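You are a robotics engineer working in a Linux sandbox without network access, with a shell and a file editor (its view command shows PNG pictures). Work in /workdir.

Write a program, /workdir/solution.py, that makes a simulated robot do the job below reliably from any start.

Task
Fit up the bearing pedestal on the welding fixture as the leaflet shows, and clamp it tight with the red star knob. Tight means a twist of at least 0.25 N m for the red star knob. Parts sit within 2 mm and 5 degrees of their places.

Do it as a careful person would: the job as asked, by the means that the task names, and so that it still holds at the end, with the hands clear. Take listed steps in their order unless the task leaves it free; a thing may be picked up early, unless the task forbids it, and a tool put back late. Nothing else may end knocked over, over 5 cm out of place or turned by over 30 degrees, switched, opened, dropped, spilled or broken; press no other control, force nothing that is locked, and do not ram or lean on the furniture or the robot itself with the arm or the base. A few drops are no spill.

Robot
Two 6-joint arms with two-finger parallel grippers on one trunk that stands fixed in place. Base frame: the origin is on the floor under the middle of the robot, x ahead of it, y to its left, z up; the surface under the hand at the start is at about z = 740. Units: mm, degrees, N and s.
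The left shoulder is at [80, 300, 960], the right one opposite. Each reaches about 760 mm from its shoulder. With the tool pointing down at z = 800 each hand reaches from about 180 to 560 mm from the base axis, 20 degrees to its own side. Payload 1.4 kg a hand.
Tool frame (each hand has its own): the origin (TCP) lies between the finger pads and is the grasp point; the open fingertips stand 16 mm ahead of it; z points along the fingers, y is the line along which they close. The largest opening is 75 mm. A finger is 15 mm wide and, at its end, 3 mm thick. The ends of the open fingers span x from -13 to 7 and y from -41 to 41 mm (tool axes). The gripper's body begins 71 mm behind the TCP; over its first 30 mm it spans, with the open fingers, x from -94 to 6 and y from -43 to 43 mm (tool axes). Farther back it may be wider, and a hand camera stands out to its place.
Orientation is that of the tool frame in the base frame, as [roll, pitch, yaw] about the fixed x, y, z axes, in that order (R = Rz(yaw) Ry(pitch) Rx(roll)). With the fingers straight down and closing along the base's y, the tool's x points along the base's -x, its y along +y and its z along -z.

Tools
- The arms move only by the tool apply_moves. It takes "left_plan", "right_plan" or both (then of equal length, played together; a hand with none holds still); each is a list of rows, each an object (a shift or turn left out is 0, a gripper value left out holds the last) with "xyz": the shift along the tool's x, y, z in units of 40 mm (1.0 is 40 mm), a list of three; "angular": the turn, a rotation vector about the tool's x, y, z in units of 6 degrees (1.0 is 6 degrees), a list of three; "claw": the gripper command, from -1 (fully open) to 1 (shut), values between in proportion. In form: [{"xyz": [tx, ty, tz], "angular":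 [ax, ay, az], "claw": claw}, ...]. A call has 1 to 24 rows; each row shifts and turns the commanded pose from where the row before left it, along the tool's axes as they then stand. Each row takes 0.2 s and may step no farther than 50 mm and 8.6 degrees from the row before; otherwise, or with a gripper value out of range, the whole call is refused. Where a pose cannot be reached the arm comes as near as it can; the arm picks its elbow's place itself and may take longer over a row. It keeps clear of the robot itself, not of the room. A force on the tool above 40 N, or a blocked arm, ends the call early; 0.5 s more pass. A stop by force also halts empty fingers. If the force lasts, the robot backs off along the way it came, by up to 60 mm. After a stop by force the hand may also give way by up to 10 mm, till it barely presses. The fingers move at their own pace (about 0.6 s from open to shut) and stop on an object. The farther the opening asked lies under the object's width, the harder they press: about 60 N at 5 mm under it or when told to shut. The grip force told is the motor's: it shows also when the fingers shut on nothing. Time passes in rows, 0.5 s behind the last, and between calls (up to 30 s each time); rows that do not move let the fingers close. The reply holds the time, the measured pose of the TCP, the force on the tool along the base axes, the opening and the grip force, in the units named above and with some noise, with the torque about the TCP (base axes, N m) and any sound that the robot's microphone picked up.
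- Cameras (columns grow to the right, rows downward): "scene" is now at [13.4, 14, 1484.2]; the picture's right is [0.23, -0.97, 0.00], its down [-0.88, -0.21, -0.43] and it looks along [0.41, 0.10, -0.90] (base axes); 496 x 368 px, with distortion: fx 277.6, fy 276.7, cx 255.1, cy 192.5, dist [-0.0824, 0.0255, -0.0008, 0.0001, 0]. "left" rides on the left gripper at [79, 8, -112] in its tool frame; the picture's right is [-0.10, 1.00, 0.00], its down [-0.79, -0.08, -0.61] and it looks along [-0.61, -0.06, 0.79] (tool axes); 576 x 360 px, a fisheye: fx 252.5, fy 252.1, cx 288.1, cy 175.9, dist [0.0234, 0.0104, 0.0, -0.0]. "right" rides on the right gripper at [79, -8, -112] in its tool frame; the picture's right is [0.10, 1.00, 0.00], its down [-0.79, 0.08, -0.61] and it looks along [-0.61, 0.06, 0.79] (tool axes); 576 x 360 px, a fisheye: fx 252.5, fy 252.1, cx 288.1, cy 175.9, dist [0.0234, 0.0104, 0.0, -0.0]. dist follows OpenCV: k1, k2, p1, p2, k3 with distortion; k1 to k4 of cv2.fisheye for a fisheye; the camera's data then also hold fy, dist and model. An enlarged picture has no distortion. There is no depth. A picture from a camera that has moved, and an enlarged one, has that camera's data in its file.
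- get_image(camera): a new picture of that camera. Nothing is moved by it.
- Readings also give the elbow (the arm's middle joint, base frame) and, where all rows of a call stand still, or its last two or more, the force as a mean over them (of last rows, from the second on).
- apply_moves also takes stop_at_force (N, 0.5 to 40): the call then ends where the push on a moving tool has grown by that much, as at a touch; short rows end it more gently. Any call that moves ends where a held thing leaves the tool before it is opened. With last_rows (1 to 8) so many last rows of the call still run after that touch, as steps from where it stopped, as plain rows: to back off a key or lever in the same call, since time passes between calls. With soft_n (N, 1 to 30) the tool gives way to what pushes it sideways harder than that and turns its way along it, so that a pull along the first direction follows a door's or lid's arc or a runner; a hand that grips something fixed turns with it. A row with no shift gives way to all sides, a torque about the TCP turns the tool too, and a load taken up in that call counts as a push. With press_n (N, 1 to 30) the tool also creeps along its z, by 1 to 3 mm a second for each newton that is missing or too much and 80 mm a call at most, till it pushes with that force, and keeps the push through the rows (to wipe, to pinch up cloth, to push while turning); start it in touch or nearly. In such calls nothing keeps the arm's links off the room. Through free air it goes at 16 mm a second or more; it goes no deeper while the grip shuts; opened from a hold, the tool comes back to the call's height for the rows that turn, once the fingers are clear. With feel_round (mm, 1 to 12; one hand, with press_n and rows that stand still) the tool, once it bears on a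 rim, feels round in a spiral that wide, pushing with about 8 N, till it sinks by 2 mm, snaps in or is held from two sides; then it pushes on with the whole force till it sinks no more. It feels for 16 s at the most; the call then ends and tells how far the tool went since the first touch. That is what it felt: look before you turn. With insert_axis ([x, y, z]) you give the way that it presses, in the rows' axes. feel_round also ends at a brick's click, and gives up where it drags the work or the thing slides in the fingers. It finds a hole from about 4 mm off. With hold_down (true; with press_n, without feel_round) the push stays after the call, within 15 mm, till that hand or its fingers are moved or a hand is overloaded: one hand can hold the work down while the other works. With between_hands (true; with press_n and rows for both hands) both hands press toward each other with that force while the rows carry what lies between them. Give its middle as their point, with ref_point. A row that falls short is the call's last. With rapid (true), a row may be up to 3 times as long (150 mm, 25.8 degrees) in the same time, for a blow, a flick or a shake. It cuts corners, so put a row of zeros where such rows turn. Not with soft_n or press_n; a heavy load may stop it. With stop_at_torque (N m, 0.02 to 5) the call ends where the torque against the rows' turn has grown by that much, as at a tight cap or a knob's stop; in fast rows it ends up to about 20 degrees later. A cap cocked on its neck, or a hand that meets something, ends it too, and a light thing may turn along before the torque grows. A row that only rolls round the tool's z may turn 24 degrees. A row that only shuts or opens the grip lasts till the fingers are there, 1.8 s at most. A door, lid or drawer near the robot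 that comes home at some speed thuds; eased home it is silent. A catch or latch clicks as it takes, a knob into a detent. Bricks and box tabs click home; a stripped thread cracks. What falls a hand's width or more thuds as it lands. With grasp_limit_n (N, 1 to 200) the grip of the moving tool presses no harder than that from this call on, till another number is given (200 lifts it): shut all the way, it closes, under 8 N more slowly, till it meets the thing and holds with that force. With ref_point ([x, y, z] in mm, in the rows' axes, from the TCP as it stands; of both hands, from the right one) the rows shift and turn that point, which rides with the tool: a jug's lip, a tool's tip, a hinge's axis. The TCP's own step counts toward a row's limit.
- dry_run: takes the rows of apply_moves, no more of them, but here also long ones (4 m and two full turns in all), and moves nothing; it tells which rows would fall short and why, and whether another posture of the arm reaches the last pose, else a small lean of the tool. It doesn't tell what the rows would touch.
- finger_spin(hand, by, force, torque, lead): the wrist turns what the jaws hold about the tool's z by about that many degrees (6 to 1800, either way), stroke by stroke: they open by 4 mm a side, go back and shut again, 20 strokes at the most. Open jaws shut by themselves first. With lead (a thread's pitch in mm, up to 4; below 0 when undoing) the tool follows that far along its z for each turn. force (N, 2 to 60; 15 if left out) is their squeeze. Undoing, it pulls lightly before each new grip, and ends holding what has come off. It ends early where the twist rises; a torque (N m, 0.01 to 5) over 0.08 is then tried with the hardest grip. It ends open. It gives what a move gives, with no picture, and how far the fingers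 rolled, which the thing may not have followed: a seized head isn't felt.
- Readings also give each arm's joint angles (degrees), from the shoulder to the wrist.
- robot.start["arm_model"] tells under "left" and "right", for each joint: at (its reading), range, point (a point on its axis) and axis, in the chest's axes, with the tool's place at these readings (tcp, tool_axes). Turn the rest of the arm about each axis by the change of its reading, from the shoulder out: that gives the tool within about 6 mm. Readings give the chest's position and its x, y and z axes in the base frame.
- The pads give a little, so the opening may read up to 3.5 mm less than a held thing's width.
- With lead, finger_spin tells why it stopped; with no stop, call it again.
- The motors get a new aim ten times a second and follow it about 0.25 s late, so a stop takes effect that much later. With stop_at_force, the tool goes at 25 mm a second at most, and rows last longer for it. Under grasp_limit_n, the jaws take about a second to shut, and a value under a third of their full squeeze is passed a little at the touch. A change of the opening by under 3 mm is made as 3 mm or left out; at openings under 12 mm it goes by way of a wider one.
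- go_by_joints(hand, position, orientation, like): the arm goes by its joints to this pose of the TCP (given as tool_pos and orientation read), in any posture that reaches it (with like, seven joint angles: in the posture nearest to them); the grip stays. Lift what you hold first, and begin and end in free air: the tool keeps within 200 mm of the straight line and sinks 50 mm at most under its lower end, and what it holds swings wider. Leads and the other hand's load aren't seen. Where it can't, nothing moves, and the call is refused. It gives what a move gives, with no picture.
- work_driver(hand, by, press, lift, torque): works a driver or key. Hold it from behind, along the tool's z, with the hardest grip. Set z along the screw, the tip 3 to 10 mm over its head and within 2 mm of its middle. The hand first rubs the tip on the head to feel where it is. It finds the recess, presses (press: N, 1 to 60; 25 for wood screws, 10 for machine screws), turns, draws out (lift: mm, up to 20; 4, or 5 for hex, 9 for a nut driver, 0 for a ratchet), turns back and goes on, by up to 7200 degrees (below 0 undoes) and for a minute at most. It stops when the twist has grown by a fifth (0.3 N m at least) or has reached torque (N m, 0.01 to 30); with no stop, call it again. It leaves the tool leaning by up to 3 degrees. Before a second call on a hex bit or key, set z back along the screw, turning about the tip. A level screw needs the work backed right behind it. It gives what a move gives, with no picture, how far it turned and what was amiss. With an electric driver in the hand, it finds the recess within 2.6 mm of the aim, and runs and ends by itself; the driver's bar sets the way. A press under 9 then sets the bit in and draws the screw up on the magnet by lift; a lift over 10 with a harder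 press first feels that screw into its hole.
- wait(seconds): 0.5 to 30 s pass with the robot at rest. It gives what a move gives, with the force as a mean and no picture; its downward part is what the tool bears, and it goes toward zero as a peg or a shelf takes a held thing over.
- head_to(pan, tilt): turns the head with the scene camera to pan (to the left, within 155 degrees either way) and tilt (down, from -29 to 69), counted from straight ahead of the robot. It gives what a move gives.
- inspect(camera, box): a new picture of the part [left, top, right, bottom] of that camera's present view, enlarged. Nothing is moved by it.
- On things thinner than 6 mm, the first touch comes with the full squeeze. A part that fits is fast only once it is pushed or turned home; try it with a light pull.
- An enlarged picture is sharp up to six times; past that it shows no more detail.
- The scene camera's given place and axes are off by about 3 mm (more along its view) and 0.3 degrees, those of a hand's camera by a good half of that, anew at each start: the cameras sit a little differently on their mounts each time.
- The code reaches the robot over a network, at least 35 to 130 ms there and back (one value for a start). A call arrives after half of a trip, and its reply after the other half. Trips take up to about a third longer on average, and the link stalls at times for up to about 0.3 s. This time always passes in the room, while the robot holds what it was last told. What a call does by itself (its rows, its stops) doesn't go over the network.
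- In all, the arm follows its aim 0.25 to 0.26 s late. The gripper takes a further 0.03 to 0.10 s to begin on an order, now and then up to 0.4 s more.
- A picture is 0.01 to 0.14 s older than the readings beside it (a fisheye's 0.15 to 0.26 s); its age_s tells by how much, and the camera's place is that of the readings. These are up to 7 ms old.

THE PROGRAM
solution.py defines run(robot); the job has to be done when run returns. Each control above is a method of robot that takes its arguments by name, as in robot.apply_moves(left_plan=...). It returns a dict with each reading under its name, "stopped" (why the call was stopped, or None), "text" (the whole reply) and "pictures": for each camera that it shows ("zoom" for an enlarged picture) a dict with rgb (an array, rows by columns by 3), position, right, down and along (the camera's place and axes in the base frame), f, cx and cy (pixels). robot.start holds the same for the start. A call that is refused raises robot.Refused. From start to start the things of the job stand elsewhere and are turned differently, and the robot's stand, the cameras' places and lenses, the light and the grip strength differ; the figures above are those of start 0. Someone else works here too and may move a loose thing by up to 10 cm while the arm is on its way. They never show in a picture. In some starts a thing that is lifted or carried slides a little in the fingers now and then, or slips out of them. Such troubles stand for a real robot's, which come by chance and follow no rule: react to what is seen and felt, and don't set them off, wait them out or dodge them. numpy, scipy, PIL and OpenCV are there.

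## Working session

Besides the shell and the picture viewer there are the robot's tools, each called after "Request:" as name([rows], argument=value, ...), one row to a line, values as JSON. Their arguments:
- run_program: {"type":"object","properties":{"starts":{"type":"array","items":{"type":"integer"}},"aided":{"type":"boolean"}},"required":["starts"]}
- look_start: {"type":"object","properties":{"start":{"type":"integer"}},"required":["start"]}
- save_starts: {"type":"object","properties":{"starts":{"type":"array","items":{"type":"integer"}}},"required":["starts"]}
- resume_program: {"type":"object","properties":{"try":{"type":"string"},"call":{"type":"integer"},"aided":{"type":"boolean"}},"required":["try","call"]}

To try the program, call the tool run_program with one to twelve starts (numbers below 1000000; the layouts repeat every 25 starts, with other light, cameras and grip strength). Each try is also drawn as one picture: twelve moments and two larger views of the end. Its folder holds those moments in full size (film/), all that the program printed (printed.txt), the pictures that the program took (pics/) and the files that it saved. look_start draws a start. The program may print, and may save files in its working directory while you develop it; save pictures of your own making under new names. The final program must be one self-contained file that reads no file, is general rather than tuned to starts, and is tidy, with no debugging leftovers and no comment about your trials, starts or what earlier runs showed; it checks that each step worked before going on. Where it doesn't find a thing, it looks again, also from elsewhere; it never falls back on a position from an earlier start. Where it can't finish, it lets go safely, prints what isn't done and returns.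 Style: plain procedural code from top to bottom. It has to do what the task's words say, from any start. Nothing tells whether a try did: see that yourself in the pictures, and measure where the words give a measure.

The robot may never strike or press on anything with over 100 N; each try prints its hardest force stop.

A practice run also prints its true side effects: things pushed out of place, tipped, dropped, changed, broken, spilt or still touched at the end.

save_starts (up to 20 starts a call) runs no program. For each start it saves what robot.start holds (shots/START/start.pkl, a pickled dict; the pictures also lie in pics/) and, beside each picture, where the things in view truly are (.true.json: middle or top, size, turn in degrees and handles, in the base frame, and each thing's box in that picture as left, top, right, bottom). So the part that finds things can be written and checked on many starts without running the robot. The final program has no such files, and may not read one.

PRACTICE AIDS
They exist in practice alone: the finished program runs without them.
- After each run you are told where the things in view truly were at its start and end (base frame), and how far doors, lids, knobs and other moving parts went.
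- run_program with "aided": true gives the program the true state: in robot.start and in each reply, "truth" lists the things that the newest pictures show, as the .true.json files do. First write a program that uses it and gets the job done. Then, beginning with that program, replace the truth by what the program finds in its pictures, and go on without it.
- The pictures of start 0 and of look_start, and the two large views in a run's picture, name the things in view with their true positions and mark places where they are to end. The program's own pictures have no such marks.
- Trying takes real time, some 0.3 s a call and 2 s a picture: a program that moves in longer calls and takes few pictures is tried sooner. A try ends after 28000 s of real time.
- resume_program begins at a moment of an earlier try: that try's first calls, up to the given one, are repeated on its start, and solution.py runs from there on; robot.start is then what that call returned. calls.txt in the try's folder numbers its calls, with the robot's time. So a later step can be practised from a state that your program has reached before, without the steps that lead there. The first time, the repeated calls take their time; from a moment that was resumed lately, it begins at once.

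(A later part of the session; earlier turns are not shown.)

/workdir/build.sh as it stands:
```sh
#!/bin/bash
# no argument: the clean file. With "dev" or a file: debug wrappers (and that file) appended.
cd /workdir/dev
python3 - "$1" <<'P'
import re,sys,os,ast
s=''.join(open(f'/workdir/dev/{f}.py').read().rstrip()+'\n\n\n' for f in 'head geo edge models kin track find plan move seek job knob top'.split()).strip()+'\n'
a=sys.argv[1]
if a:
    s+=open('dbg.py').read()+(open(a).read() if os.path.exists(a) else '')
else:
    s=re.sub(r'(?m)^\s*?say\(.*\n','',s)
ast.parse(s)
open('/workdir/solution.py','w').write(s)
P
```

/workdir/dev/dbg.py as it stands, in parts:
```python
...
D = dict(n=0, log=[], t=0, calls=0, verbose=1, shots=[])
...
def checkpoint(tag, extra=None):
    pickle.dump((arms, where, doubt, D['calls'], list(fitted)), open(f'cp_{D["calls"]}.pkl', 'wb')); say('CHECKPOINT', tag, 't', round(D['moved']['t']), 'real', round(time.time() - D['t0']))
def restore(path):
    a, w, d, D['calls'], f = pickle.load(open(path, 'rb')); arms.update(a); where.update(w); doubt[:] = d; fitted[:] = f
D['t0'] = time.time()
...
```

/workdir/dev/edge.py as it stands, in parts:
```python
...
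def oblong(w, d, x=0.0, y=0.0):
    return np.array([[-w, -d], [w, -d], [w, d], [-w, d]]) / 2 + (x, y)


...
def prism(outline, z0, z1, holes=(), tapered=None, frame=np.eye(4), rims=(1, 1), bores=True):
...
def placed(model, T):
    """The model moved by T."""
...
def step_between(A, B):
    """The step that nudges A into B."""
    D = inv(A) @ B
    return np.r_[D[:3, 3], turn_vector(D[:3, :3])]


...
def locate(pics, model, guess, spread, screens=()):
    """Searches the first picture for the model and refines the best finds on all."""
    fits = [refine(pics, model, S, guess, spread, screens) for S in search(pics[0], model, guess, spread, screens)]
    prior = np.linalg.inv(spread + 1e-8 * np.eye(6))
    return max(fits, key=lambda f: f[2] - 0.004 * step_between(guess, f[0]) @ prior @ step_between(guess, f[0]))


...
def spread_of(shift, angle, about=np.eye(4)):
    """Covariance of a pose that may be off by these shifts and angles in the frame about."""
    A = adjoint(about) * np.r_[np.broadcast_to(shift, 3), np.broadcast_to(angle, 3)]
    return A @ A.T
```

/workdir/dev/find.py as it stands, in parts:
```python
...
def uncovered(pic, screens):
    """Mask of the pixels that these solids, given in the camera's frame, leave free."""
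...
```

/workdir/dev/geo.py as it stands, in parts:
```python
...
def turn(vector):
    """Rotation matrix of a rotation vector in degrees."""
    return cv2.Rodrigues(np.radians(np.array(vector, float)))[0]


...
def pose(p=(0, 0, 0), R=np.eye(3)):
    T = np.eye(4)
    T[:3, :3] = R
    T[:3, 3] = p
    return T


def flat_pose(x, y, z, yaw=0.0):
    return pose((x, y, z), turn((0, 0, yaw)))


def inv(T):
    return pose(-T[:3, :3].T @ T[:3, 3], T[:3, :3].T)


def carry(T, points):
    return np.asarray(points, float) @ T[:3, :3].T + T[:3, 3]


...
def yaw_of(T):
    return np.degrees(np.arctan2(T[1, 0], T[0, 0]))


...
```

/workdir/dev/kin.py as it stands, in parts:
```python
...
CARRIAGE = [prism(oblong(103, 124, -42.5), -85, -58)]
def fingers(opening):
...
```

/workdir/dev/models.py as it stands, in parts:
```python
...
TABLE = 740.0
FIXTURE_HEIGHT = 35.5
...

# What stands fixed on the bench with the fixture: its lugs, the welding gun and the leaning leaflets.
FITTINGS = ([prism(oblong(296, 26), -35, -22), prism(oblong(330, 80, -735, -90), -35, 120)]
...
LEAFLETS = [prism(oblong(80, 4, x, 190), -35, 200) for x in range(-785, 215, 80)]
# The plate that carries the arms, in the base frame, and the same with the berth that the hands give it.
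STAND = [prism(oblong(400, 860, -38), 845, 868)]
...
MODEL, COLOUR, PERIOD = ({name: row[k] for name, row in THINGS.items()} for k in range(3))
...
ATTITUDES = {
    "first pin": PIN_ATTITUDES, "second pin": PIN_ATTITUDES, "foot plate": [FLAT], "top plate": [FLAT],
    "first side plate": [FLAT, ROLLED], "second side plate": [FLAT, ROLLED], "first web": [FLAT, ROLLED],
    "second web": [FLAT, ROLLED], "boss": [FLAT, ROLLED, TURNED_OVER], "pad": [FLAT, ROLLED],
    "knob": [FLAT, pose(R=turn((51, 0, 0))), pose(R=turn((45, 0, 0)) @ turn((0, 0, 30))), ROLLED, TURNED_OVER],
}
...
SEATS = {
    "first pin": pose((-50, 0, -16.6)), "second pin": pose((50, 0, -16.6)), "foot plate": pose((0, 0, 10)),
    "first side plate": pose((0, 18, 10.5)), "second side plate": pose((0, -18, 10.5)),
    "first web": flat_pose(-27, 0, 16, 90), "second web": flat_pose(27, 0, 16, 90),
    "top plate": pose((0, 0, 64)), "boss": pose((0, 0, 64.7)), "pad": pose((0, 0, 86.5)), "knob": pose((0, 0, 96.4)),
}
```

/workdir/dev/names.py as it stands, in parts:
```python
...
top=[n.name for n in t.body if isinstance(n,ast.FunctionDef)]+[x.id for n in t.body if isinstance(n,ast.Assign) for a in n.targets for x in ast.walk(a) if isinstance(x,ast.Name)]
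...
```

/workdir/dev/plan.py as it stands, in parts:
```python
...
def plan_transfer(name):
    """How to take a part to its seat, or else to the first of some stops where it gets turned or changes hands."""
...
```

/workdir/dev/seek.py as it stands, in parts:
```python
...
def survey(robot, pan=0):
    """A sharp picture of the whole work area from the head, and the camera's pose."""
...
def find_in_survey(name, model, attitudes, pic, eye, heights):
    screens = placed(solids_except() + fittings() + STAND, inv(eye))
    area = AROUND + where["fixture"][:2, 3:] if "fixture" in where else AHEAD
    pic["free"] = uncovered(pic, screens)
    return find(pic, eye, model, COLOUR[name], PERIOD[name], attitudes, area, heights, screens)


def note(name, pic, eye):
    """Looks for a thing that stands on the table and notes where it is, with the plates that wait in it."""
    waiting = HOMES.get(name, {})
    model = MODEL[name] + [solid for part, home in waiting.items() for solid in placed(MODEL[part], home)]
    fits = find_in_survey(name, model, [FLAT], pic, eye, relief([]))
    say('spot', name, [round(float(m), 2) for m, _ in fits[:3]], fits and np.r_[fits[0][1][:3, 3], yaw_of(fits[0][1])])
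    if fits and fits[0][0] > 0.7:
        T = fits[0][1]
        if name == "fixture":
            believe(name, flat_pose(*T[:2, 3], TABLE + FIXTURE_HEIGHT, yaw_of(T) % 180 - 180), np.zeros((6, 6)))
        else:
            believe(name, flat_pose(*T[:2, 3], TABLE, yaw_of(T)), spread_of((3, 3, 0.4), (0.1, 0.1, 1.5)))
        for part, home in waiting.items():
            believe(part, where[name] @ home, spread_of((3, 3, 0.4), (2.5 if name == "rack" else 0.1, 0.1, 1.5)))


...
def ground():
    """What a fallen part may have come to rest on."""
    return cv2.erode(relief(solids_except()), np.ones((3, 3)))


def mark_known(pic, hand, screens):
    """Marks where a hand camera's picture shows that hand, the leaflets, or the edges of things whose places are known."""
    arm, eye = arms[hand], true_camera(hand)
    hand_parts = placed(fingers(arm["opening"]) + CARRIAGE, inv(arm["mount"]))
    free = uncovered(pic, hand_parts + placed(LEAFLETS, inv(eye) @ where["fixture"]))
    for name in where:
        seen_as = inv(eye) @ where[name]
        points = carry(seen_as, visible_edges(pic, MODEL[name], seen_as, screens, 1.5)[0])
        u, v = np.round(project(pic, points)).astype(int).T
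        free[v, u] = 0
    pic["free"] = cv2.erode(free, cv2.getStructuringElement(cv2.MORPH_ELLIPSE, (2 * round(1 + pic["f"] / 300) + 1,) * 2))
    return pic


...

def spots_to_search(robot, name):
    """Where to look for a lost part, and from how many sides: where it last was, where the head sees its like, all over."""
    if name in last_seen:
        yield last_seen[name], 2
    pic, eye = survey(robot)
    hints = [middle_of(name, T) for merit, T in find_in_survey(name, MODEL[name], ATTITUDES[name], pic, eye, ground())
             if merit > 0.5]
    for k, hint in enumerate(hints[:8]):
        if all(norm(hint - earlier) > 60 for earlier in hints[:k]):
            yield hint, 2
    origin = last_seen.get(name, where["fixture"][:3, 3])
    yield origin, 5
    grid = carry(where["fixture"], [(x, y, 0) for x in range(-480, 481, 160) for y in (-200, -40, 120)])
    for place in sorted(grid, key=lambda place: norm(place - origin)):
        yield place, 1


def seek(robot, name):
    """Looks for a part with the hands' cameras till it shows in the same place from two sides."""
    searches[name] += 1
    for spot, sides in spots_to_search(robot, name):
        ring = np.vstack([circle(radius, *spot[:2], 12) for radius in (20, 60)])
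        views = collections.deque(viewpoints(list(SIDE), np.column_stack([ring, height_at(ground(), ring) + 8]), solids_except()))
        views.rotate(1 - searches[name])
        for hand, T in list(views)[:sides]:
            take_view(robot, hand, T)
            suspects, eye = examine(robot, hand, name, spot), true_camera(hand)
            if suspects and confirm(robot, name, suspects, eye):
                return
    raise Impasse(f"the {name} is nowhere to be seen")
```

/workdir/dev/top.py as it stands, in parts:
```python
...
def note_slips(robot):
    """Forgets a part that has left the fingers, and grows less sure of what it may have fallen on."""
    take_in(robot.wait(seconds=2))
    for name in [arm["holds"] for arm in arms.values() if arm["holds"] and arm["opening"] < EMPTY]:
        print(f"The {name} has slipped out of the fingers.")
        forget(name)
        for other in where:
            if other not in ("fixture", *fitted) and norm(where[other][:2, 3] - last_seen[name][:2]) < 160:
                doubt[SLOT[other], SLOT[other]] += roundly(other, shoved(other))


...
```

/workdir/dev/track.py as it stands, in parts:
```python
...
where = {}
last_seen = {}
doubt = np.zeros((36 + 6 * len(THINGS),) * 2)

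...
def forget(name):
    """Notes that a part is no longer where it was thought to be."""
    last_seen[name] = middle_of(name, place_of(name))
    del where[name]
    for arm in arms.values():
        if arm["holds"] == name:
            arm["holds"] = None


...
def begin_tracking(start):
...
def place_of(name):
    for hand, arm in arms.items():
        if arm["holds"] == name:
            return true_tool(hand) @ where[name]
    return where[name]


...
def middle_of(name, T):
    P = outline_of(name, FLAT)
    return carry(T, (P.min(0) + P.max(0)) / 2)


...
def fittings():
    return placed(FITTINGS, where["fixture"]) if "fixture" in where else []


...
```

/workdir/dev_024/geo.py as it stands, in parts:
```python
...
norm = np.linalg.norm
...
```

View /tmp/a.png

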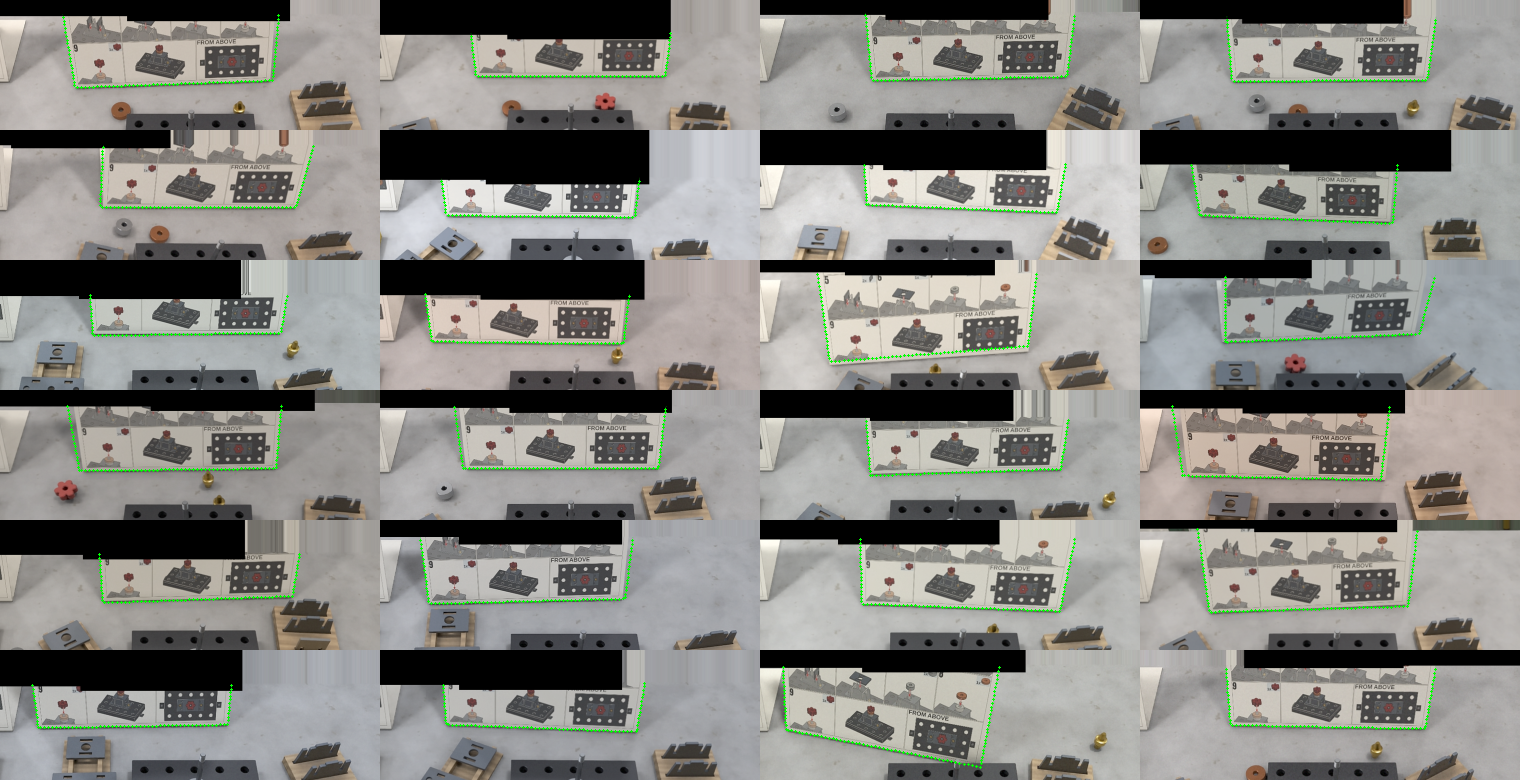

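```bash
cd /workdir; python3 - <<'E'
p='/workdir/dev/models.py'; s=open(p).read()
old=s[s.index('# What stands fixed on the bench'):s.index('# The plate that carries the arms')]
new='''# What stands fixed on the bench with the fixture: its lugs and the welding gun.
FITTINGS = [prism(oblong(296, 26), -35, -22), prism(oblong(330, 80, -735, -90), -35, 120)]
# A leaning leaflet: whole, in strips that stay straight in a fisheye picture, and as steps that the hands keep clear of.
SHEET = pose((0, 0, 2), turn((63, 0, 0)))
LEAFLET = [prism(oblong(424, 300, 0, 150), -3, 0, frame=SHEET, rims=(0, 1))]
LEAFLET_STRIPS = [prism(oblong(56, 306, x, 147), -3, 0, frame=SHEET) for x in np.linspace(-189, 189, 8)]
LEAFLET_STEPS = [prism(oblong(440, 200, 0, 100 + 14 * k), 0, 28 * (k + 1)) for k in range(10)]
'''
s=s.replace(old,new); open(p,'w').write(s)

p='/workdir/dev/track.py'; s=open(p).read()
s=s.replace('''last_seen = {}
''','''leaflets = []
lost_at = collections.defaultdict(list)
''')
s=s.replace("    last_seen[name] = middle_of(name, place_of(name))\n","    lost_at[name].append(middle_of(name, place_of(name)))\n")
s=s.replace('''    return placed(FITTINGS, where["fixture"]) if "fixture" in where else []''','''    steps = [solid for T in leaflets for solid in placed(LEAFLET_STEPS, T)]
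    return placed(FITTINGS, where["fixture"]) + steps if "fixture" in where else []''')
open(p,'w').write(s)

p='/workdir/dev/top.py'; s=open(p).read()
s=s.replace("last_seen[name][:2]","lost_at[name][-1][:2]"); open(p,'w').write(s)

p='/workdir/dev/seek.py'; s=open(p).read()
s=s.replace('''    hand_parts = placed(fingers(arm["opening"]) + CARRIAGE, inv(arm["mount"]))
    free = uncovered(pic, hand_parts + placed(LEAFLETS, inv(eye) @ where["fixture"]))
''','''    strips = [solid for T in leaflets for solid in placed(LEAFLET_STRIPS, inv(eye) @ T)]
    free = uncovered(pic, strips + placed(fingers(arm["opening"]) + CARRIAGE, inv(arm["mount"])))
''')
s=s.replace('''def note(name, pic, eye):''','''def note_leaflets(pic, eye):
    """Notes how the leaflet behind the fixture stands. The other one belongs to the welding gun's place."""
    behind = where["fixture"] @ pose((-20, 170, -FIXTURE_HEIGHT))
    T = eye @ locate([pic], LEAFLET, inv(eye) @ behind, spread_of((55, 30, 0.5), (2, 0.1, 7)))[0]
    leaflets[:] = flat_pose(*T[:2, 3], TABLE, yaw_of(T)), where["fixture"] @ pose((-607, 186, -FIXTURE_HEIGHT))


def note(name, pic, eye):''')
s=s.replace('''% 180 - 180), np.zeros((6, 6)))
''','''% 180 - 180), np.zeros((6, 6)))
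            note_leaflets(pic, eye)
''')
old=s[s.index('def spots_to_search'):s.index('def seek(')]
new='''def apart(spots):
    """These spots without those that lie close to an earlier one."""
    return [spot for k, spot in enumerate(spots) if all(norm((spot - earlier)[:2]) > 60 for earlier in spots[:k])]


def spots_to_search(robot, name):
    """Where to look for a part, and from how many sides: where it was lost, where the head sees its like, all over."""
    lost = apart(lost_at[name][::-1])
    yield from ((spot, 2) for spot in lost[:2])
    pic, eye = survey(robot)
    finds = find_in_survey(name, MODEL[name], ATTITUDES[name], pic, eye, ground())
    yield from ((spot, 2) for spot in apart([middle_of(name, T) for merit, T in finds[:8] if merit > 0.5]))
    origins = lost or [where["fixture"][:3, 3]]
    yield from ((spot, 5) for spot in origins)
    grid = carry(where["fixture"], [(x, y, 0) for x in range(-480, 481, 160) for y in (-200, -40, 120)])
    yield from ((spot, 1) for spot in sorted(grid, key=lambda spot: norm(spot - origins[-1])))


'''
s=s.replace(old,new); open(p,'w').write(s)

p='/workdir/dev/dbg.py'; s=open(p).read()
s=s.replace("D['calls'], list(fitted)), open","D['calls'], list(fitted), list(leaflets)), open").replace("a, w, d, D['calls'], f = pickle","a, w, d, D['calls'], f, leaflets[:] = pickle")
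open(p,'w').write(s)
E
./build.sh dev; python3 dev/names.py
cat > /tmp/sv.py <<'E'
exec(open('/workdir/dev/off.py').read())
begin_tracking(pickle.load(open('/workdir/shots/0/start.pkl','rb')))
seen=set();os_=int(sys.argv[1])
for d in sorted(glob.glob('/workdir/runs/0[23]*_start*'))[::-1]:
    L=int(d.split('start')[-1])%25
    sv=sorted(glob.glob(d+'/survey_*.pkl'),key=lambda f:int(f.split('_')[-1][:-4]));cp=sorted(glob.glob(d+'/cp_*.pkl'),key=lambda f:int(f.split('_')[-1][:-4]))
    if L in seen or not sv or not cp or L%2!=os_: continue
    seen.add(L);pic,eye,_=pickle.load(open(sv[0],'rb'));w=pickle.load(open(cp[0],'rb'))[1]
    pic={k:pic[k] for k in ('rgb','f','cx','cy')};where.clear();leaflets.clear();t0=time.time();log=[]
    say=lambda *a,**k: log.append(a[2][0] if a[2] else 0)
    names=("fixture", "rack", "rest", "pin holder", "tip holder", "tray", "knob", "pad", "first pin", "second pin", "boss")
    for name in names: note(name,pic,eye)
    err={n:round(min(norm((where[n]-w[m])[:2,3]) for m in w if MODEL[m] is MODEL[n])) if n in where and n in w else (n in where,n in w) for n in names}
    t1=time.time()-t0;plans=[]
    for n in SEATS:
        if n in where:
            pl=plan_transfer(n);plans.append(f"{pl['cost']:.0f}"+('' if pl.get('direct') else '*'));where[n]=where['fixture']@SEATS[n]
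    print(L,'min merit',min(log),{k:v for k,v in err.items() if not isinstance(v,int) or v>7},step_between(where['fixture'],leaflets[0]).round()[[0,1,5]],' '.join(plans),f'{t1:.0f}s',flush=True)
E
export OMP_NUM_THREADS=1; (python3 /tmp/sv.py 0 > /tmp/sva.txt 2>&1 &); timeout 560 python3 /tmp/sv.py 1 > /tmp/svb.txt 2>&1; sort -n /tmp/sv?.txt
```

```text
undefined []
unused []
                                                                                                                                    ~~~^^^^^^^^^^^^^^^^^^^^^^^
                                                                                       ~~~~~~^^^^^^^^^^^^^^^^^^^^^^^^^^^^^^^^^^^^^^^^^^^^^^^^^^^^^^^^^^^^^^^^^^
    sv=sorted(glob.glob(d+'/survey_*.pkl'),key=lambda f:int(f.split('_')[-1][:-4]));cp=sorted(glob.glob(d+'/cp_*.pkl'),key=lambda f:int(f.split('_')[-1][:-4]))
    sv=sorted(glob.glob(d+'/survey_*.pkl'),key=lambda f:int(f.split('_')[-1][:-4]));cp=sorted(glob.glob(d+'/cp_*.pkl'),key=lambda f:int(f.split('_')[-1][:-4]))
  File "/tmp/sv.py", line 6, in <lambda>
  File "/tmp/sv.py", line 6, in <module>
Traceback (most recent call last):
ValueError: invalid literal for int() with base 10: 'tight'
1 min merit 0.77 {} [-36. 176.   3.] 5 1 4 1 1 1 1 1 5 1 1 15s
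2 min merit 0.9 {} [  2. 199.   0.] 4 1 4 2 1 3 2 3 2 2 6* 15s
3 min merit 0.82 {} [ 43. 193.   2.] 2 1 4 1 1 2 1 1 1 1 1 18s
4 min merit 0.85 {} [  1. 186.   0.] 1 1 4 1 1 1 1 2 2 12* 5 18s
5 min merit 0.85 {} [ 26. 195.  -0.] 1 1 4 1 1 1 1 2 1 1 1 17s
6 min merit 0.88 {} [-66. 167.  -1.] 4 2 10 2 1 6 4 6* 2 2 2 18s
7 min merit 0.84 {} [ 26. 191.  -3.] 3 1 5 2 1 3 2 6* 1 2 2 17s
9 min merit 0.83 {} [ -3. 207.   0.] 3 1 10 1 1 3 2 6* 1 1 1 15s
10 min merit 0.76 {} [-94. 178.  -0.] 4 3 4 1 1 3 2 7 1 1 1 15s
11 min merit 0.74 {} [-42. 149.   6.] 1 6 4 1 1 1 1 4 1 1 1 15s
13 min merit 0.83 {} [-19. 188.   1.] 2 8 4 1 1 3 1 1 1 2 1 15s
14 min merit 0.78 {} [-13. 192.  -0.] 3 1 4 1 1 1 1 1 1 1 1 17s
15 min merit 0.86 {} [ 36. 182.   2.] 3 1 4 1 1 3 2 6 1 1 1 16s
16 min merit 0.86 {} [-93. 165.  -2.] 1 1 4 1 1 1 1 2 1 1 1 17s
17 min merit 0.87 {} [ 20. 191.   2.] 1 1 6 2 1 3 2 6 3 1 1 17s
18 min merit 0.84 {} [-92. 185.   2.] 1 1 4 1 1 1 1 6 2 5 1 15s
19 min merit 0.53 {'second pin': (False, True)} [ 23. 166.  -2.] 1 4 1 1 1 1 4 5 2 1 17s
20 min merit 0.84 {} [-45. 164.   3.] 2 1 4 1 1 1 1 2 1 1 3 16s
21 min merit 0.56 {'second pin': (False, True)} [-124.  199.    1.] 2 6 1 1 3 2 6* 3 1 2 18s
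22 min merit 0.9 {} [-62. 192.  -2.] 1 1 5 1 1 2 2 6* 2 2 1 17s
23 min merit 0.9 {} [-147.  136.  -14.] 1 1 4 1 1 1 1 2 1 1 5 17s
24 min merit 0.88 {} [ -3. 195.  -1.] 1 1 4 1 1 1 1 2 1 1 1 16s
```

```bash
cd /workdir; ls; ls dev; wc -l dev/*.py solution.py; cat build.sh
```

```text
build.sh
dev
dev_024
dev_025
dev_027
dev_030
dev_031
dev_033
dev_034
pics
runs
shots
solution.py
start0
base.py
cases.py
dbg.py
edge.py
ev.sh
ev2.sh
find.py
geo.py
head.py
ins.py
job.py
kin.py
knob.py
layouts.py
lib.py
meas.py
models.py
mont.py
move.py
names.py
off.py
plan.py
pp.py
seek.py
show.sh
top.py
tr.py
track.py
vm.py
    39 dev/base.py
     6 dev/cases.py
    63 dev/dbg.py
   302 dev/edge.py
   133 dev/find.py
   112 dev/geo.py
     1 dev/head.py
    16 dev/ins.py
   242 dev/job.py
   102 dev/kin.py
   103 dev/knob.py
    17 dev/layouts.py
    11 dev/lib.py
    42 dev/meas.py
   106 dev/models.py
    17 dev/mont.py
   215 dev/move.py
    14 dev/names.py
    20 dev/off.py
   289 dev/plan.py
    14 dev/pp.py
   197 dev/seek.py
   118 dev/top.py
    10 dev/tr.py
   174 dev/track.py
    11 dev/vm.py
  2181 solution.py
  4555 total
#!/bin/bash
# no argument: the clean file. With "dev" or a file: debug wrappers (and that file) appended.
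cd /workdir/dev
python3 - "$1" <<'P'
import re,sys,os,ast
s=''.join(open(f'/workdir/dev/{f}.py').read().rstrip()+'\n\n\n' for f in 'head geo edge models kin track find plan move seek job knob top'.split()).strip()+'\n'
a=sys.argv[1]
if a:
    s+=open('dbg.py').read()+(open(a).read() if os.path.exists(a) else '')
else:
    s=re.sub(r'(?m)^\s*?say\(.*\n','',s)
ast.parse(s)
open('/workdir/solution.py','w').write(s)
P
```

```bash
cd /workdir; cat dev/find.py
```

```text
# ---------------------------------------------------------------- finding things on the table


def corners_of(solid):
    return solid["edges"][:, :6].reshape(-1, 3)


def size_of(model):
    return np.ptp(np.vstack([corners_of(solid) for solid in model]), axis=0).max()


def stitched(tiles, f=900.0):
    """Enlarged pictures from one place, joined into one."""
    rims = np.array([[(u - t["cx"]) / t["f"], (v - t["cy"]) / t["f"]]
                     for t in tiles for u, v in ((0, 0), t["rgb"].shape[1::-1])]) * f
    low, size = rims.min(0), np.ptp(rims, axis=0).astype(int)
    rgb = np.zeros((size[1], size[0], 3), np.uint8)
    for t in tiles:
        k = f / t["f"]
        shift = np.array([[k, 0, -k * t["cx"] - low[0]], [0, k, -k * t["cy"] - low[1]]])
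        cv2.warpAffine(t["rgb"], shift, tuple(size), rgb, cv2.INTER_LINEAR, cv2.BORDER_TRANSPARENT)
    return dict(rgb=rgb, f=f, cx=-low[0], cy=-low[1])


def likeness(pic, colour):
    """How much each pixel looks like that colour, taking the commonest one for the table's grey."""
    if "hues" not in pic:
        filled = pic["rgb"].any(2)
        logs = (np.log(channel + np.float32(4)) for channel in cv2.split(cv2.blur(pic["rgb"], (3, 3))))
        red, green, blue = (log - np.median(log[filled]) for log in logs)
        pic["hues"] = red - green, green - blue, green
    return np.exp(-0.5 * sum(((hue - mean) / spread) ** 2 for hue, mean, spread in zip(pic["hues"], *colour)))


def uncovered(pic, screens):
    """Mask of the pixels that these solids, given in the camera's frame, leave free."""
    free = np.ones(pic["rgb"].shape[:2], np.uint8)
    for P in map(corners_of, screens):
        if P[:, 2].min() > 10:
            cv2.fillConvexPoly(free, cv2.convexHull(np.round(project(pic, P)).astype(np.int32)), 0)
    return free


def height_at(heights, P):
    i, j = ((P[..., k] - MAP_CORNER[k] + 0.5).astype(int).clip(0, MAP_SIZE[k] - 1) for k in (0, 1))
    return heights[i, j]


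def centred(model, attitude):
    """The model's pose in that attitude with its middle over the origin and its lowest point at height 0."""
    corners = np.vstack([corners_of(solid) for solid in model])
    x, y, _ = carry(attitude, (corners.min(0) + corners.max(0)) / 2)
    return pose((-x, -y, -carry(attitude, corners)[:, 2].min())) @ attitude


def settled(points, spots, floors, props):
    """The places where a body comes to rest at these spots on any of the floors, and meets the props on all sides."""
    cells = np.round(spots - MAP_CORNER).astype(int) @ (MAP_SIZE[1], 1)
    cells = cells[:, None] + np.round(points[:, :2]).astype(int) @ (MAP_SIZE[1], 1)
    rise, sides = np.float32(points[:, 2]), np.float32(points[:, :2] @ circle(1, n=8).T > -4)
    places, before = [], np.inf
    for floor in floors:
        level = np.maximum((floor.take(cells, mode="clip") - rise).max(1), TABLE)
        k = np.flatnonzero(level < before - 4)
        meets = props.take(cells[k], mode="clip") - rise > level[k, None]
        places.append(np.column_stack([spots, level])[k[(np.float32(meets) @ sides).all(1)]])
        before = level
    return [np.vstack(places)]


def likely_spots(pic, eye, colour, size, step, area, heights):
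    """The places in an area where the picture shows edges or that colour."""
    x, y = np.meshgrid(np.arange(*area[0], step), np.arange(*area[1], step))
    P = np.dstack([x, y, x])
    P[..., 2] = height_at(heights, P) + 10
    at = project(pic, carry(inv(eye), P)).astype(np.float32)
    signs = (likeness(pic, colour) + edge_maps(pic, 3).max(0).clip(0) / np.float32(200)) * pic["free"]
    patch = cv2.GaussianBlur(cv2.remap(signs, at, None, cv2.INTER_LINEAR), (0, 0), size / step / 5).ravel()
    best = np.argsort(-patch)[:8000]
    return P.reshape(-1, 3)[best[patch[best] > 0.02], :2]


def try_shifts(pic, maps, tint, points, normal, shifts):
    """For each shift of these edge points in the camera's frame: how well they fit, and the tint between them."""
    at = project(pic, points + shifts[:, None])
    u, v = at.mean(1).astype(int).clip(0, np.array(tint.shape[::-1]) - 1).T
    return edge_score(maps, at, normal) + 0.15 * tint[v, u], tint[v, u]


def variety(normal):
    """1 for edges that run all ways alike, and 0 for edges that all run one way, like those of a plate seen edge-on."""
    return 2 * np.sqrt(abs(np.linalg.det(normal.T @ normal))) / max(len(normal), 1)


def distinct(finds, size, count):
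    """So many of the best finds, each a tuple from its merit to its pose, that differ clearly from one another."""
    kept = []
    for find in sorted(finds, key=lambda find: -find[0]):
        if len(kept) < count and all(norm(gap(find[-1], other[-1]) / np.repeat((size / 4, 20), 3)) > 1 for other in kept):
            kept.append(find)
    return kept


def find(pic, eye, model, colour, period, attitudes, area, heights, screens):
    """Fits of a model that rests on the map within an area, the best first: each with its merit and its pose."""
    size = size_of(model)
    step = np.clip(size / 22, 2, 6)
    spots, free = likely_spots(pic, eye, colour, size, step, area, heights), pic["free"]
    maps, tint = edge_maps(pic, round(step)) * (free > 0), cv2.GaussianBlur(likeness(pic, colour) * free, (0, 0), size / 6)
    span = norm(eye[:3, 3] - (*np.mean(area, 1), TABLE)) * min(size / 60, 1)
    # A part that touches a thin wall may seem to reach over it, so the map is also tried without such walls.
    floors = [heights, cv2.erode(cv2.morphologyEx(heights, cv2.MORPH_OPEN, np.ones((11, 11))), np.ones((5, 5)))]
    guesses, body, props = [], edge_points(model, size / 12), widened(heights, round(size / 14)) + np.float32(size / 14)
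    for attitude in attitudes:
        level, found = abs(attitude[2, 2]) > 0.999, []
        for yaw in np.arange(0, max(period, 1) if level else 360, np.degrees(2.5 * step / size)):
            lying = flat_pose(0, 0, 0, yaw) @ centred(model, attitude)
            places, = in_batches(lambda some: settled(carry(lying, body), some, floors, props), spots)
            districts = np.round((places[:, :2] - np.mean(area, 1)) / span) @ (100, 1)
            for here in (places[districts == district] for district in np.unique(districts)):
                seen_as = inv(eye) @ pose(here.mean(0)) @ lying
                points, along = (a[::len(a) // 70 + 1] for a in visible_edges(pic, model, seen_as, (), size / 25, -999))
                shifts, normal = (here - here.mean(0)) @ eye[:3, :3], across(pic, seen_as, points, along)[1]
                score, strength = in_batches(lambda some: try_shifts(pic, maps, tint, carry(seen_as, points), normal, some), shifts)
                found.append((score.max() * variety(normal) ** 0.5, strength[score.argmax()], pose(here[score.argmax()]) @ lying))
        guesses += distinct(found, size, 4 if len(attitudes) < 9 else 2)
    fits = []
    for _, strength, T in sorted(guesses, key=lambda guess: -guess[0])[:25]:
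        tilt = 0.3 if len(attitudes) == 1 else 5
        spread = spread_of((step, step, 1 + tilt / 4), (tilt, tilt, 4), pose(np.mean(body, 0), T[:3, :3].T))
        seen_as, _, share = locate([pic], model, inv(eye) @ T, spread, screens)
        fits.append((share + 0.5 * min(strength, 0.3), eye @ seen_as))
    return sorted(fits, key=lambda fit: -fit[0])
```

```bash
cd /workdir; cat dev/seek.py; cat /tmp/sv.py
```

```text
# ---------------------------------------------------------------- looking for things

# The part of the table that is searched: ahead of the robot at first, and then as counted from the fixture.
AHEAD, AROUND = np.array([(250, 750), (-500, 500)]), np.array([(-280, 185), (-560, 600)])

searches = collections.Counter()


def survey(robot, pan=0):
    """A sharp picture of the whole work area from the head, and the camera's pose."""
    for hand in SIDE:
        park(robot, hand)
    take_in(robot.head_to(pan=pan, tilt=58))
    lens = robot.get_image(camera="scene")["pictures"]["scene"]
    eye = camera_pose(lens)
    tiles = [close_up(robot, "scene", lens, eye, [(x + a, y + b, TABLE) for a in (-155, 155) for b in (-225, 225)])
             for x in (330, 590) for y in (360, -50, -460)]
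    return stitched(tiles), eye


def find_in_survey(name, model, attitudes, pic, eye, heights):
    screens = placed(solids_except() + fittings() + STAND, inv(eye))
    area = AROUND + where["fixture"][:2, 3:] if "fixture" in where else AHEAD
    pic["free"] = uncovered(pic, screens)
    return find(pic, eye, model, COLOUR[name], PERIOD[name], attitudes, area, heights, screens)


def note_leaflets(pic, eye):
    """Notes how the leaflet behind the fixture stands. The other one belongs to the welding gun's place."""
    behind = where["fixture"] @ pose((-20, 170, -FIXTURE_HEIGHT))
    T = eye @ locate([pic], LEAFLET, inv(eye) @ behind, spread_of((55, 30, 0.5), (2, 0.1, 7)))[0]
    leaflets[:] = flat_pose(*T[:2, 3], TABLE, yaw_of(T)), where["fixture"] @ pose((-607, 186, -FIXTURE_HEIGHT))


def note(name, pic, eye):
    """Looks for a thing that stands on the table and notes where it is, with the plates that wait in it."""
    waiting = HOMES.get(name, {})
    model = MODEL[name] + [solid for part, home in waiting.items() for solid in placed(MODEL[part], home)]
    fits = find_in_survey(name, model, [FLAT], pic, eye, relief([]))
    say('spot', name, [round(float(m), 2) for m, _ in fits[:3]], fits and np.r_[fits[0][1][:3, 3], yaw_of(fits[0][1])])
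    if fits and fits[0][0] > 0.7:
        T = fits[0][1]
        if name == "fixture":
            believe(name, flat_pose(*T[:2, 3], TABLE + FIXTURE_HEIGHT, yaw_of(T) % 180 - 180), np.zeros((6, 6)))
            note_leaflets(pic, eye)
        else:
            believe(name, flat_pose(*T[:2, 3], TABLE, yaw_of(T)), spread_of((3, 3, 0.4), (0.1, 0.1, 1.5)))
        for part, home in waiting.items():
            believe(part, where[name] @ home, spread_of((3, 3, 0.4), (2.5 if name == "rack" else 0.1, 0.1, 1.5)))


def find_everything(robot):
    """Finds the things from the head, which turns a little to look again for any of the large ones."""
    for pan in (0, -12, 12):
        pic, eye = survey(robot, pan)
        for name in ("fixture", "rack", "rest", "pin holder", "tip holder", "tray", "knob", "pad", "first pin", "second pin", "boss"):
            if name not in where:
                note(name, pic, eye)
        if all(name in where for name in ("fixture", "rack", "rest")):
            break
    if "fixture" not in where:
        raise Impasse("the fixture is nowhere to be seen")


def ground():
    """What a fallen part may have come to rest on."""
    return cv2.erode(relief(solids_except()), np.ones((3, 3)))


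def mark_known(pic, hand, screens):
    """Marks where a hand camera's picture shows that hand, the leaflets, or the edges of things whose places are known."""
    arm, eye = arms[hand], true_camera(hand)
    strips = [solid for T in leaflets for solid in placed(LEAFLET_STRIPS, inv(eye) @ T)]
    free = uncovered(pic, strips + placed(fingers(arm["opening"]) + CARRIAGE, inv(arm["mount"])))
    for name in where:
        seen_as = inv(eye) @ where[name]
        points = carry(seen_as, visible_edges(pic, MODEL[name], seen_as, screens, 1.5)[0])
        u, v = np.round(project(pic, points)).astype(int).T
        free[v, u] = 0
    pic["free"] = cv2.erode(free, cv2.getStructuringElement(cv2.MORPH_ELLIPSE, (2 * round(1 + pic["f"] / 300) + 1,) * 2))
    return pic


def weigh(name, pics, eye, screens, guess, spread):
    """Fits a part from a guess. Gives the evidence for the fit, the share of its edges found, and its pose."""
    seen_as, _, share = locate(pics, MODEL[name], inv(eye) @ guess, spread, screens)
    normal = across(pics[0], seen_as, *telling_edges(pics[0], MODEL[name], seen_as, screens))[1]
    extent = 5 * len(normal) * variety(normal) * norm(seen_as[:3, 3]) / pics[0]["f"] / size_of(MODEL[name])
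    if outline_of(name, eye @ seen_as)[:, 2].min() < TABLE - 6:
        share = 0.0
    return extent * (share - 0.4), share, eye @ seen_as


def roughly(name, T):
    """A guess at a part's pose, with the spread of one that was fitted in another picture."""
    return T, spread_of((1.5, 1.5, 2), 4, level_axes(name, T))


def weigh_closely(robot, hand, name, guesses, pic, screens):
    """Weighs each guess, a pose with its spread, in a close-up of it and its neighbours."""
    eye, fits = true_camera(hand), []
    while guesses:
        first = middle_of(name, guesses[0][0])
        near = [norm((middle_of(name, T) - first)[:2]) < size_of(MODEL[name]) / 2 for T, _ in guesses]
        group, guesses = list(itertools.compress(guesses, near)), list(itertools.compress(guesses, np.logical_not(near)))
        zoom = close_up(robot, hand, pic, eye, np.vstack([outline_of(name, T, 8) for T, _ in group]))
        pics = [mark_known(zoom, hand, screens), pic]
        fits += [weigh(name, pics, eye, screens, *guess) for guess in group]
    return fits


def usual_places(name, spot):
    """Guesses for a part in its holder or on the way into its seat, near the spot. In a slot it may stand askew or lean."""
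    homes, seat = home_of(name), where["fixture"] @ SEATS[name]
    guesses = [roughly(name, T) for T in homes + [raised(seat, height) for height in (0, *RIMS[name])]]
    if name in HOMES["rack"]:
        askew = spread_of((9, 1, 5), (5, 9, 1), pose((0, 0, 10)))
        guesses += [(T @ pose((x * size_of(MODEL[name]), 0, 4)), askew) for T in (*homes, seat) for x in (0, -0.3, 0.3)]
        guesses += [(T @ pose((0, 2 * way, 13), turn((55 * way, 0, 0))), spread_of((4, 1, 2), (8, 2, 2)))
                    for T in homes for way in (1, -1)]
    return [guess for guess in guesses if norm(guess[0][:2, 3] - spot[:2]) < 120]


def examine(robot, hand, name, spot):
    """Searches a hand camera's view round a spot for a part that may lie anyhow. Gives the likeliest fits."""
    look(robot, hand)
    eye = true_camera(hand)
    screens = screens_for(name, eye)
    pic = mark_known(robot.get_image(camera=hand)["pictures"][hand], hand, screens)
    area = np.clip(spot[:2, None] + (-160, 160), *(AROUND + where["fixture"][:2, 3:]).T[..., None])
    finds = find(pic, eye, MODEL[name], COLOUR[name], PERIOD[name], ATTITUDES[name] + LEANS[name], area, ground(), screens)
    guesses = [roughly(name, T) for merit, T in finds[:10] if merit > 0.45] + usual_places(name, spot)
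    fits = weigh_closely(robot, hand, name, guesses, pic, screens)
    say('EXAMINE', name, spot, [(round(e, 2), round(s, 2), round(lean_of(T)), middle_of(name, T).round().tolist()) for e, s, T in distinct(fits, 20, 4)])
    return distinct([fit for fit in fits if fit[1] > 0.55], 20, 4)


def confirm(robot, name, suspects, eye):
    """Looks at some fits again from another side, and believes the best one that holds there too."""
    points = carry(suspects[0][2], edge_points(MODEL[name], 10))
    way = unit(points.mean(0) - eye[:3, 3])
    views = viewpoints(list(SIDE), points, solids_except())
    views.sort(key=lambda view: unit(points.mean(0) - (view[1] @ arms[view[0]]["mount"])[:3, 3]) @ way > 0.955)
    if not views:
        return False
    hand, T = views[0]
    take_view(robot, hand, T)
    look(robot, hand)
    screens = screens_for(name, true_camera(hand))
    pic = mark_known(robot.get_image(camera=hand)["pictures"][hand], hand, screens)
    fits = []
    for earlier, _, guess in suspects:
        evidence, share, T = weigh_closely(robot, hand, name, [roughly(name, guess)], pic, screens)[0]
        say('CONFIRM', name, hand, round(earlier, 2), round(evidence, 2), round(share, 2), round(lean_of(T)), middle_of(name, T).round(), gap(guess, T).round())
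        if share > 0.55 and earlier + evidence > 1.0:
            fits.append((earlier + evidence, T))
    if not fits:
        return False
    T = max(fits, key=lambda fit: fit[0])[1]
    if PERIOD[name] == 0 and lean_of(T) > 8:
        T = T @ flat_pose(0, 0, 0, np.degrees(np.arctan2(-T[2, 0], T[2, 1])))
    believe(name, T, spread_of(1.5, 2.0, level_axes(name, T)))
    look(robot, hand, {name: None})
    return True


def apart(spots):
    """These spots without those that lie close to an earlier one."""
    return [spot for k, spot in enumerate(spots) if all(norm((spot - earlier)[:2]) > 60 for earlier in spots[:k])]


def spots_to_search(robot, name):
    """Where to look for a part, and from how many sides: where it was lost, where the head sees its like, all over."""
    lost = apart(lost_at[name][::-1])
    yield from ((spot, 2) for spot in lost[:2])
    pic, eye = survey(robot)
    finds = find_in_survey(name, MODEL[name], ATTITUDES[name], pic, eye, ground())
    yield from ((spot, 2) for spot in apart([middle_of(name, T) for merit, T in finds[:8] if merit > 0.5]))
    origins = lost or [where["fixture"][:3, 3]]
    yield from ((spot, 5) for spot in origins)
    grid = carry(where["fixture"], [(x, y, 0) for x in range(-480, 481, 160) for y in (-200, -40, 120)])
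    yield from ((spot, 1) for spot in sorted(grid, key=lambda spot: norm(spot - origins[-1])))


def seek(robot, name):
    """Looks for a part with the hands' cameras till it shows in the same place from two sides."""
    searches[name] += 1
    for spot, sides in spots_to_search(robot, name):
        ring = np.vstack([circle(radius, *spot[:2], 12) for radius in (20, 60)])
        views = collections.deque(viewpoints(list(SIDE), np.column_stack([ring, height_at(ground(), ring) + 8]), solids_except()))
        views.rotate(1 - searches[name])
        for hand, T in list(views)[:sides]:
            take_view(robot, hand, T)
            suspects, eye = examine(robot, hand, name, spot), true_camera(hand)
            if suspects and confirm(robot, name, suspects, eye):
                return
    raise Impasse(f"the {name} is nowhere to be seen")
exec(open('/workdir/dev/off.py').read())
begin_tracking(pickle.load(open('/workdir/shots/0/start.pkl','rb')))
seen=set();os_=int(sys.argv[1])
for d in sorted(glob.glob('/workdir/runs/0[23]*_start*'))[::-1]:
    L=int(d.split('start')[-1])%25
    sv=sorted(glob.glob(d+'/survey_*.pkl'),key=lambda f:int(f.split('_')[-1][:-4]));cp=sorted(glob.glob(d+'/cp_*.pkl'),key=lambda f:int(f.split('_')[-1][:-4]))
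    if L in seen or not sv or not cp or L%2!=os_: continue
    seen.add(L);pic,eye,_=pickle.load(open(sv[0],'rb'));w=pickle.load(open(cp[0],'rb'))[1]
    pic={k:pic[k] for k in ('rgb','f','cx','cy')};where.clear();leaflets.clear();t0=time.time();log=[]
    say=lambda *a,**k: log.append(a[2][0] if a[2] else 0)
    names=("fixture", "rack", "rest", "pin holder", "tip holder", "tray", "knob", "pad", "first pin", "second pin", "boss")
    for name in names: note(name,pic,eye)
    err={n:round(min(norm((where[n]-w[m])[:2,3]) for m in w if MODEL[m] is MODEL[n])) if n in where and n in w else (n in where,n in w) for n in names}
    t1=time.time()-t0;plans=[]
    for n in SEATS:
        if n in where:
            pl=plan_transfer(n);plans.append(f"{pl['cost']:.0f}"+('' if pl.get('direct') else '*'));where[n]=where['fixture']@SEATS[n]
    print(L,'min merit',min(log),{k:v for k,v in err.items() if not isinstance(v,int) or v>7},step_between(where['fixture'],leaflets[0]).round()[[0,1,5]],' '.join(plans),f'{t1:.0f}s',flush=True)
```

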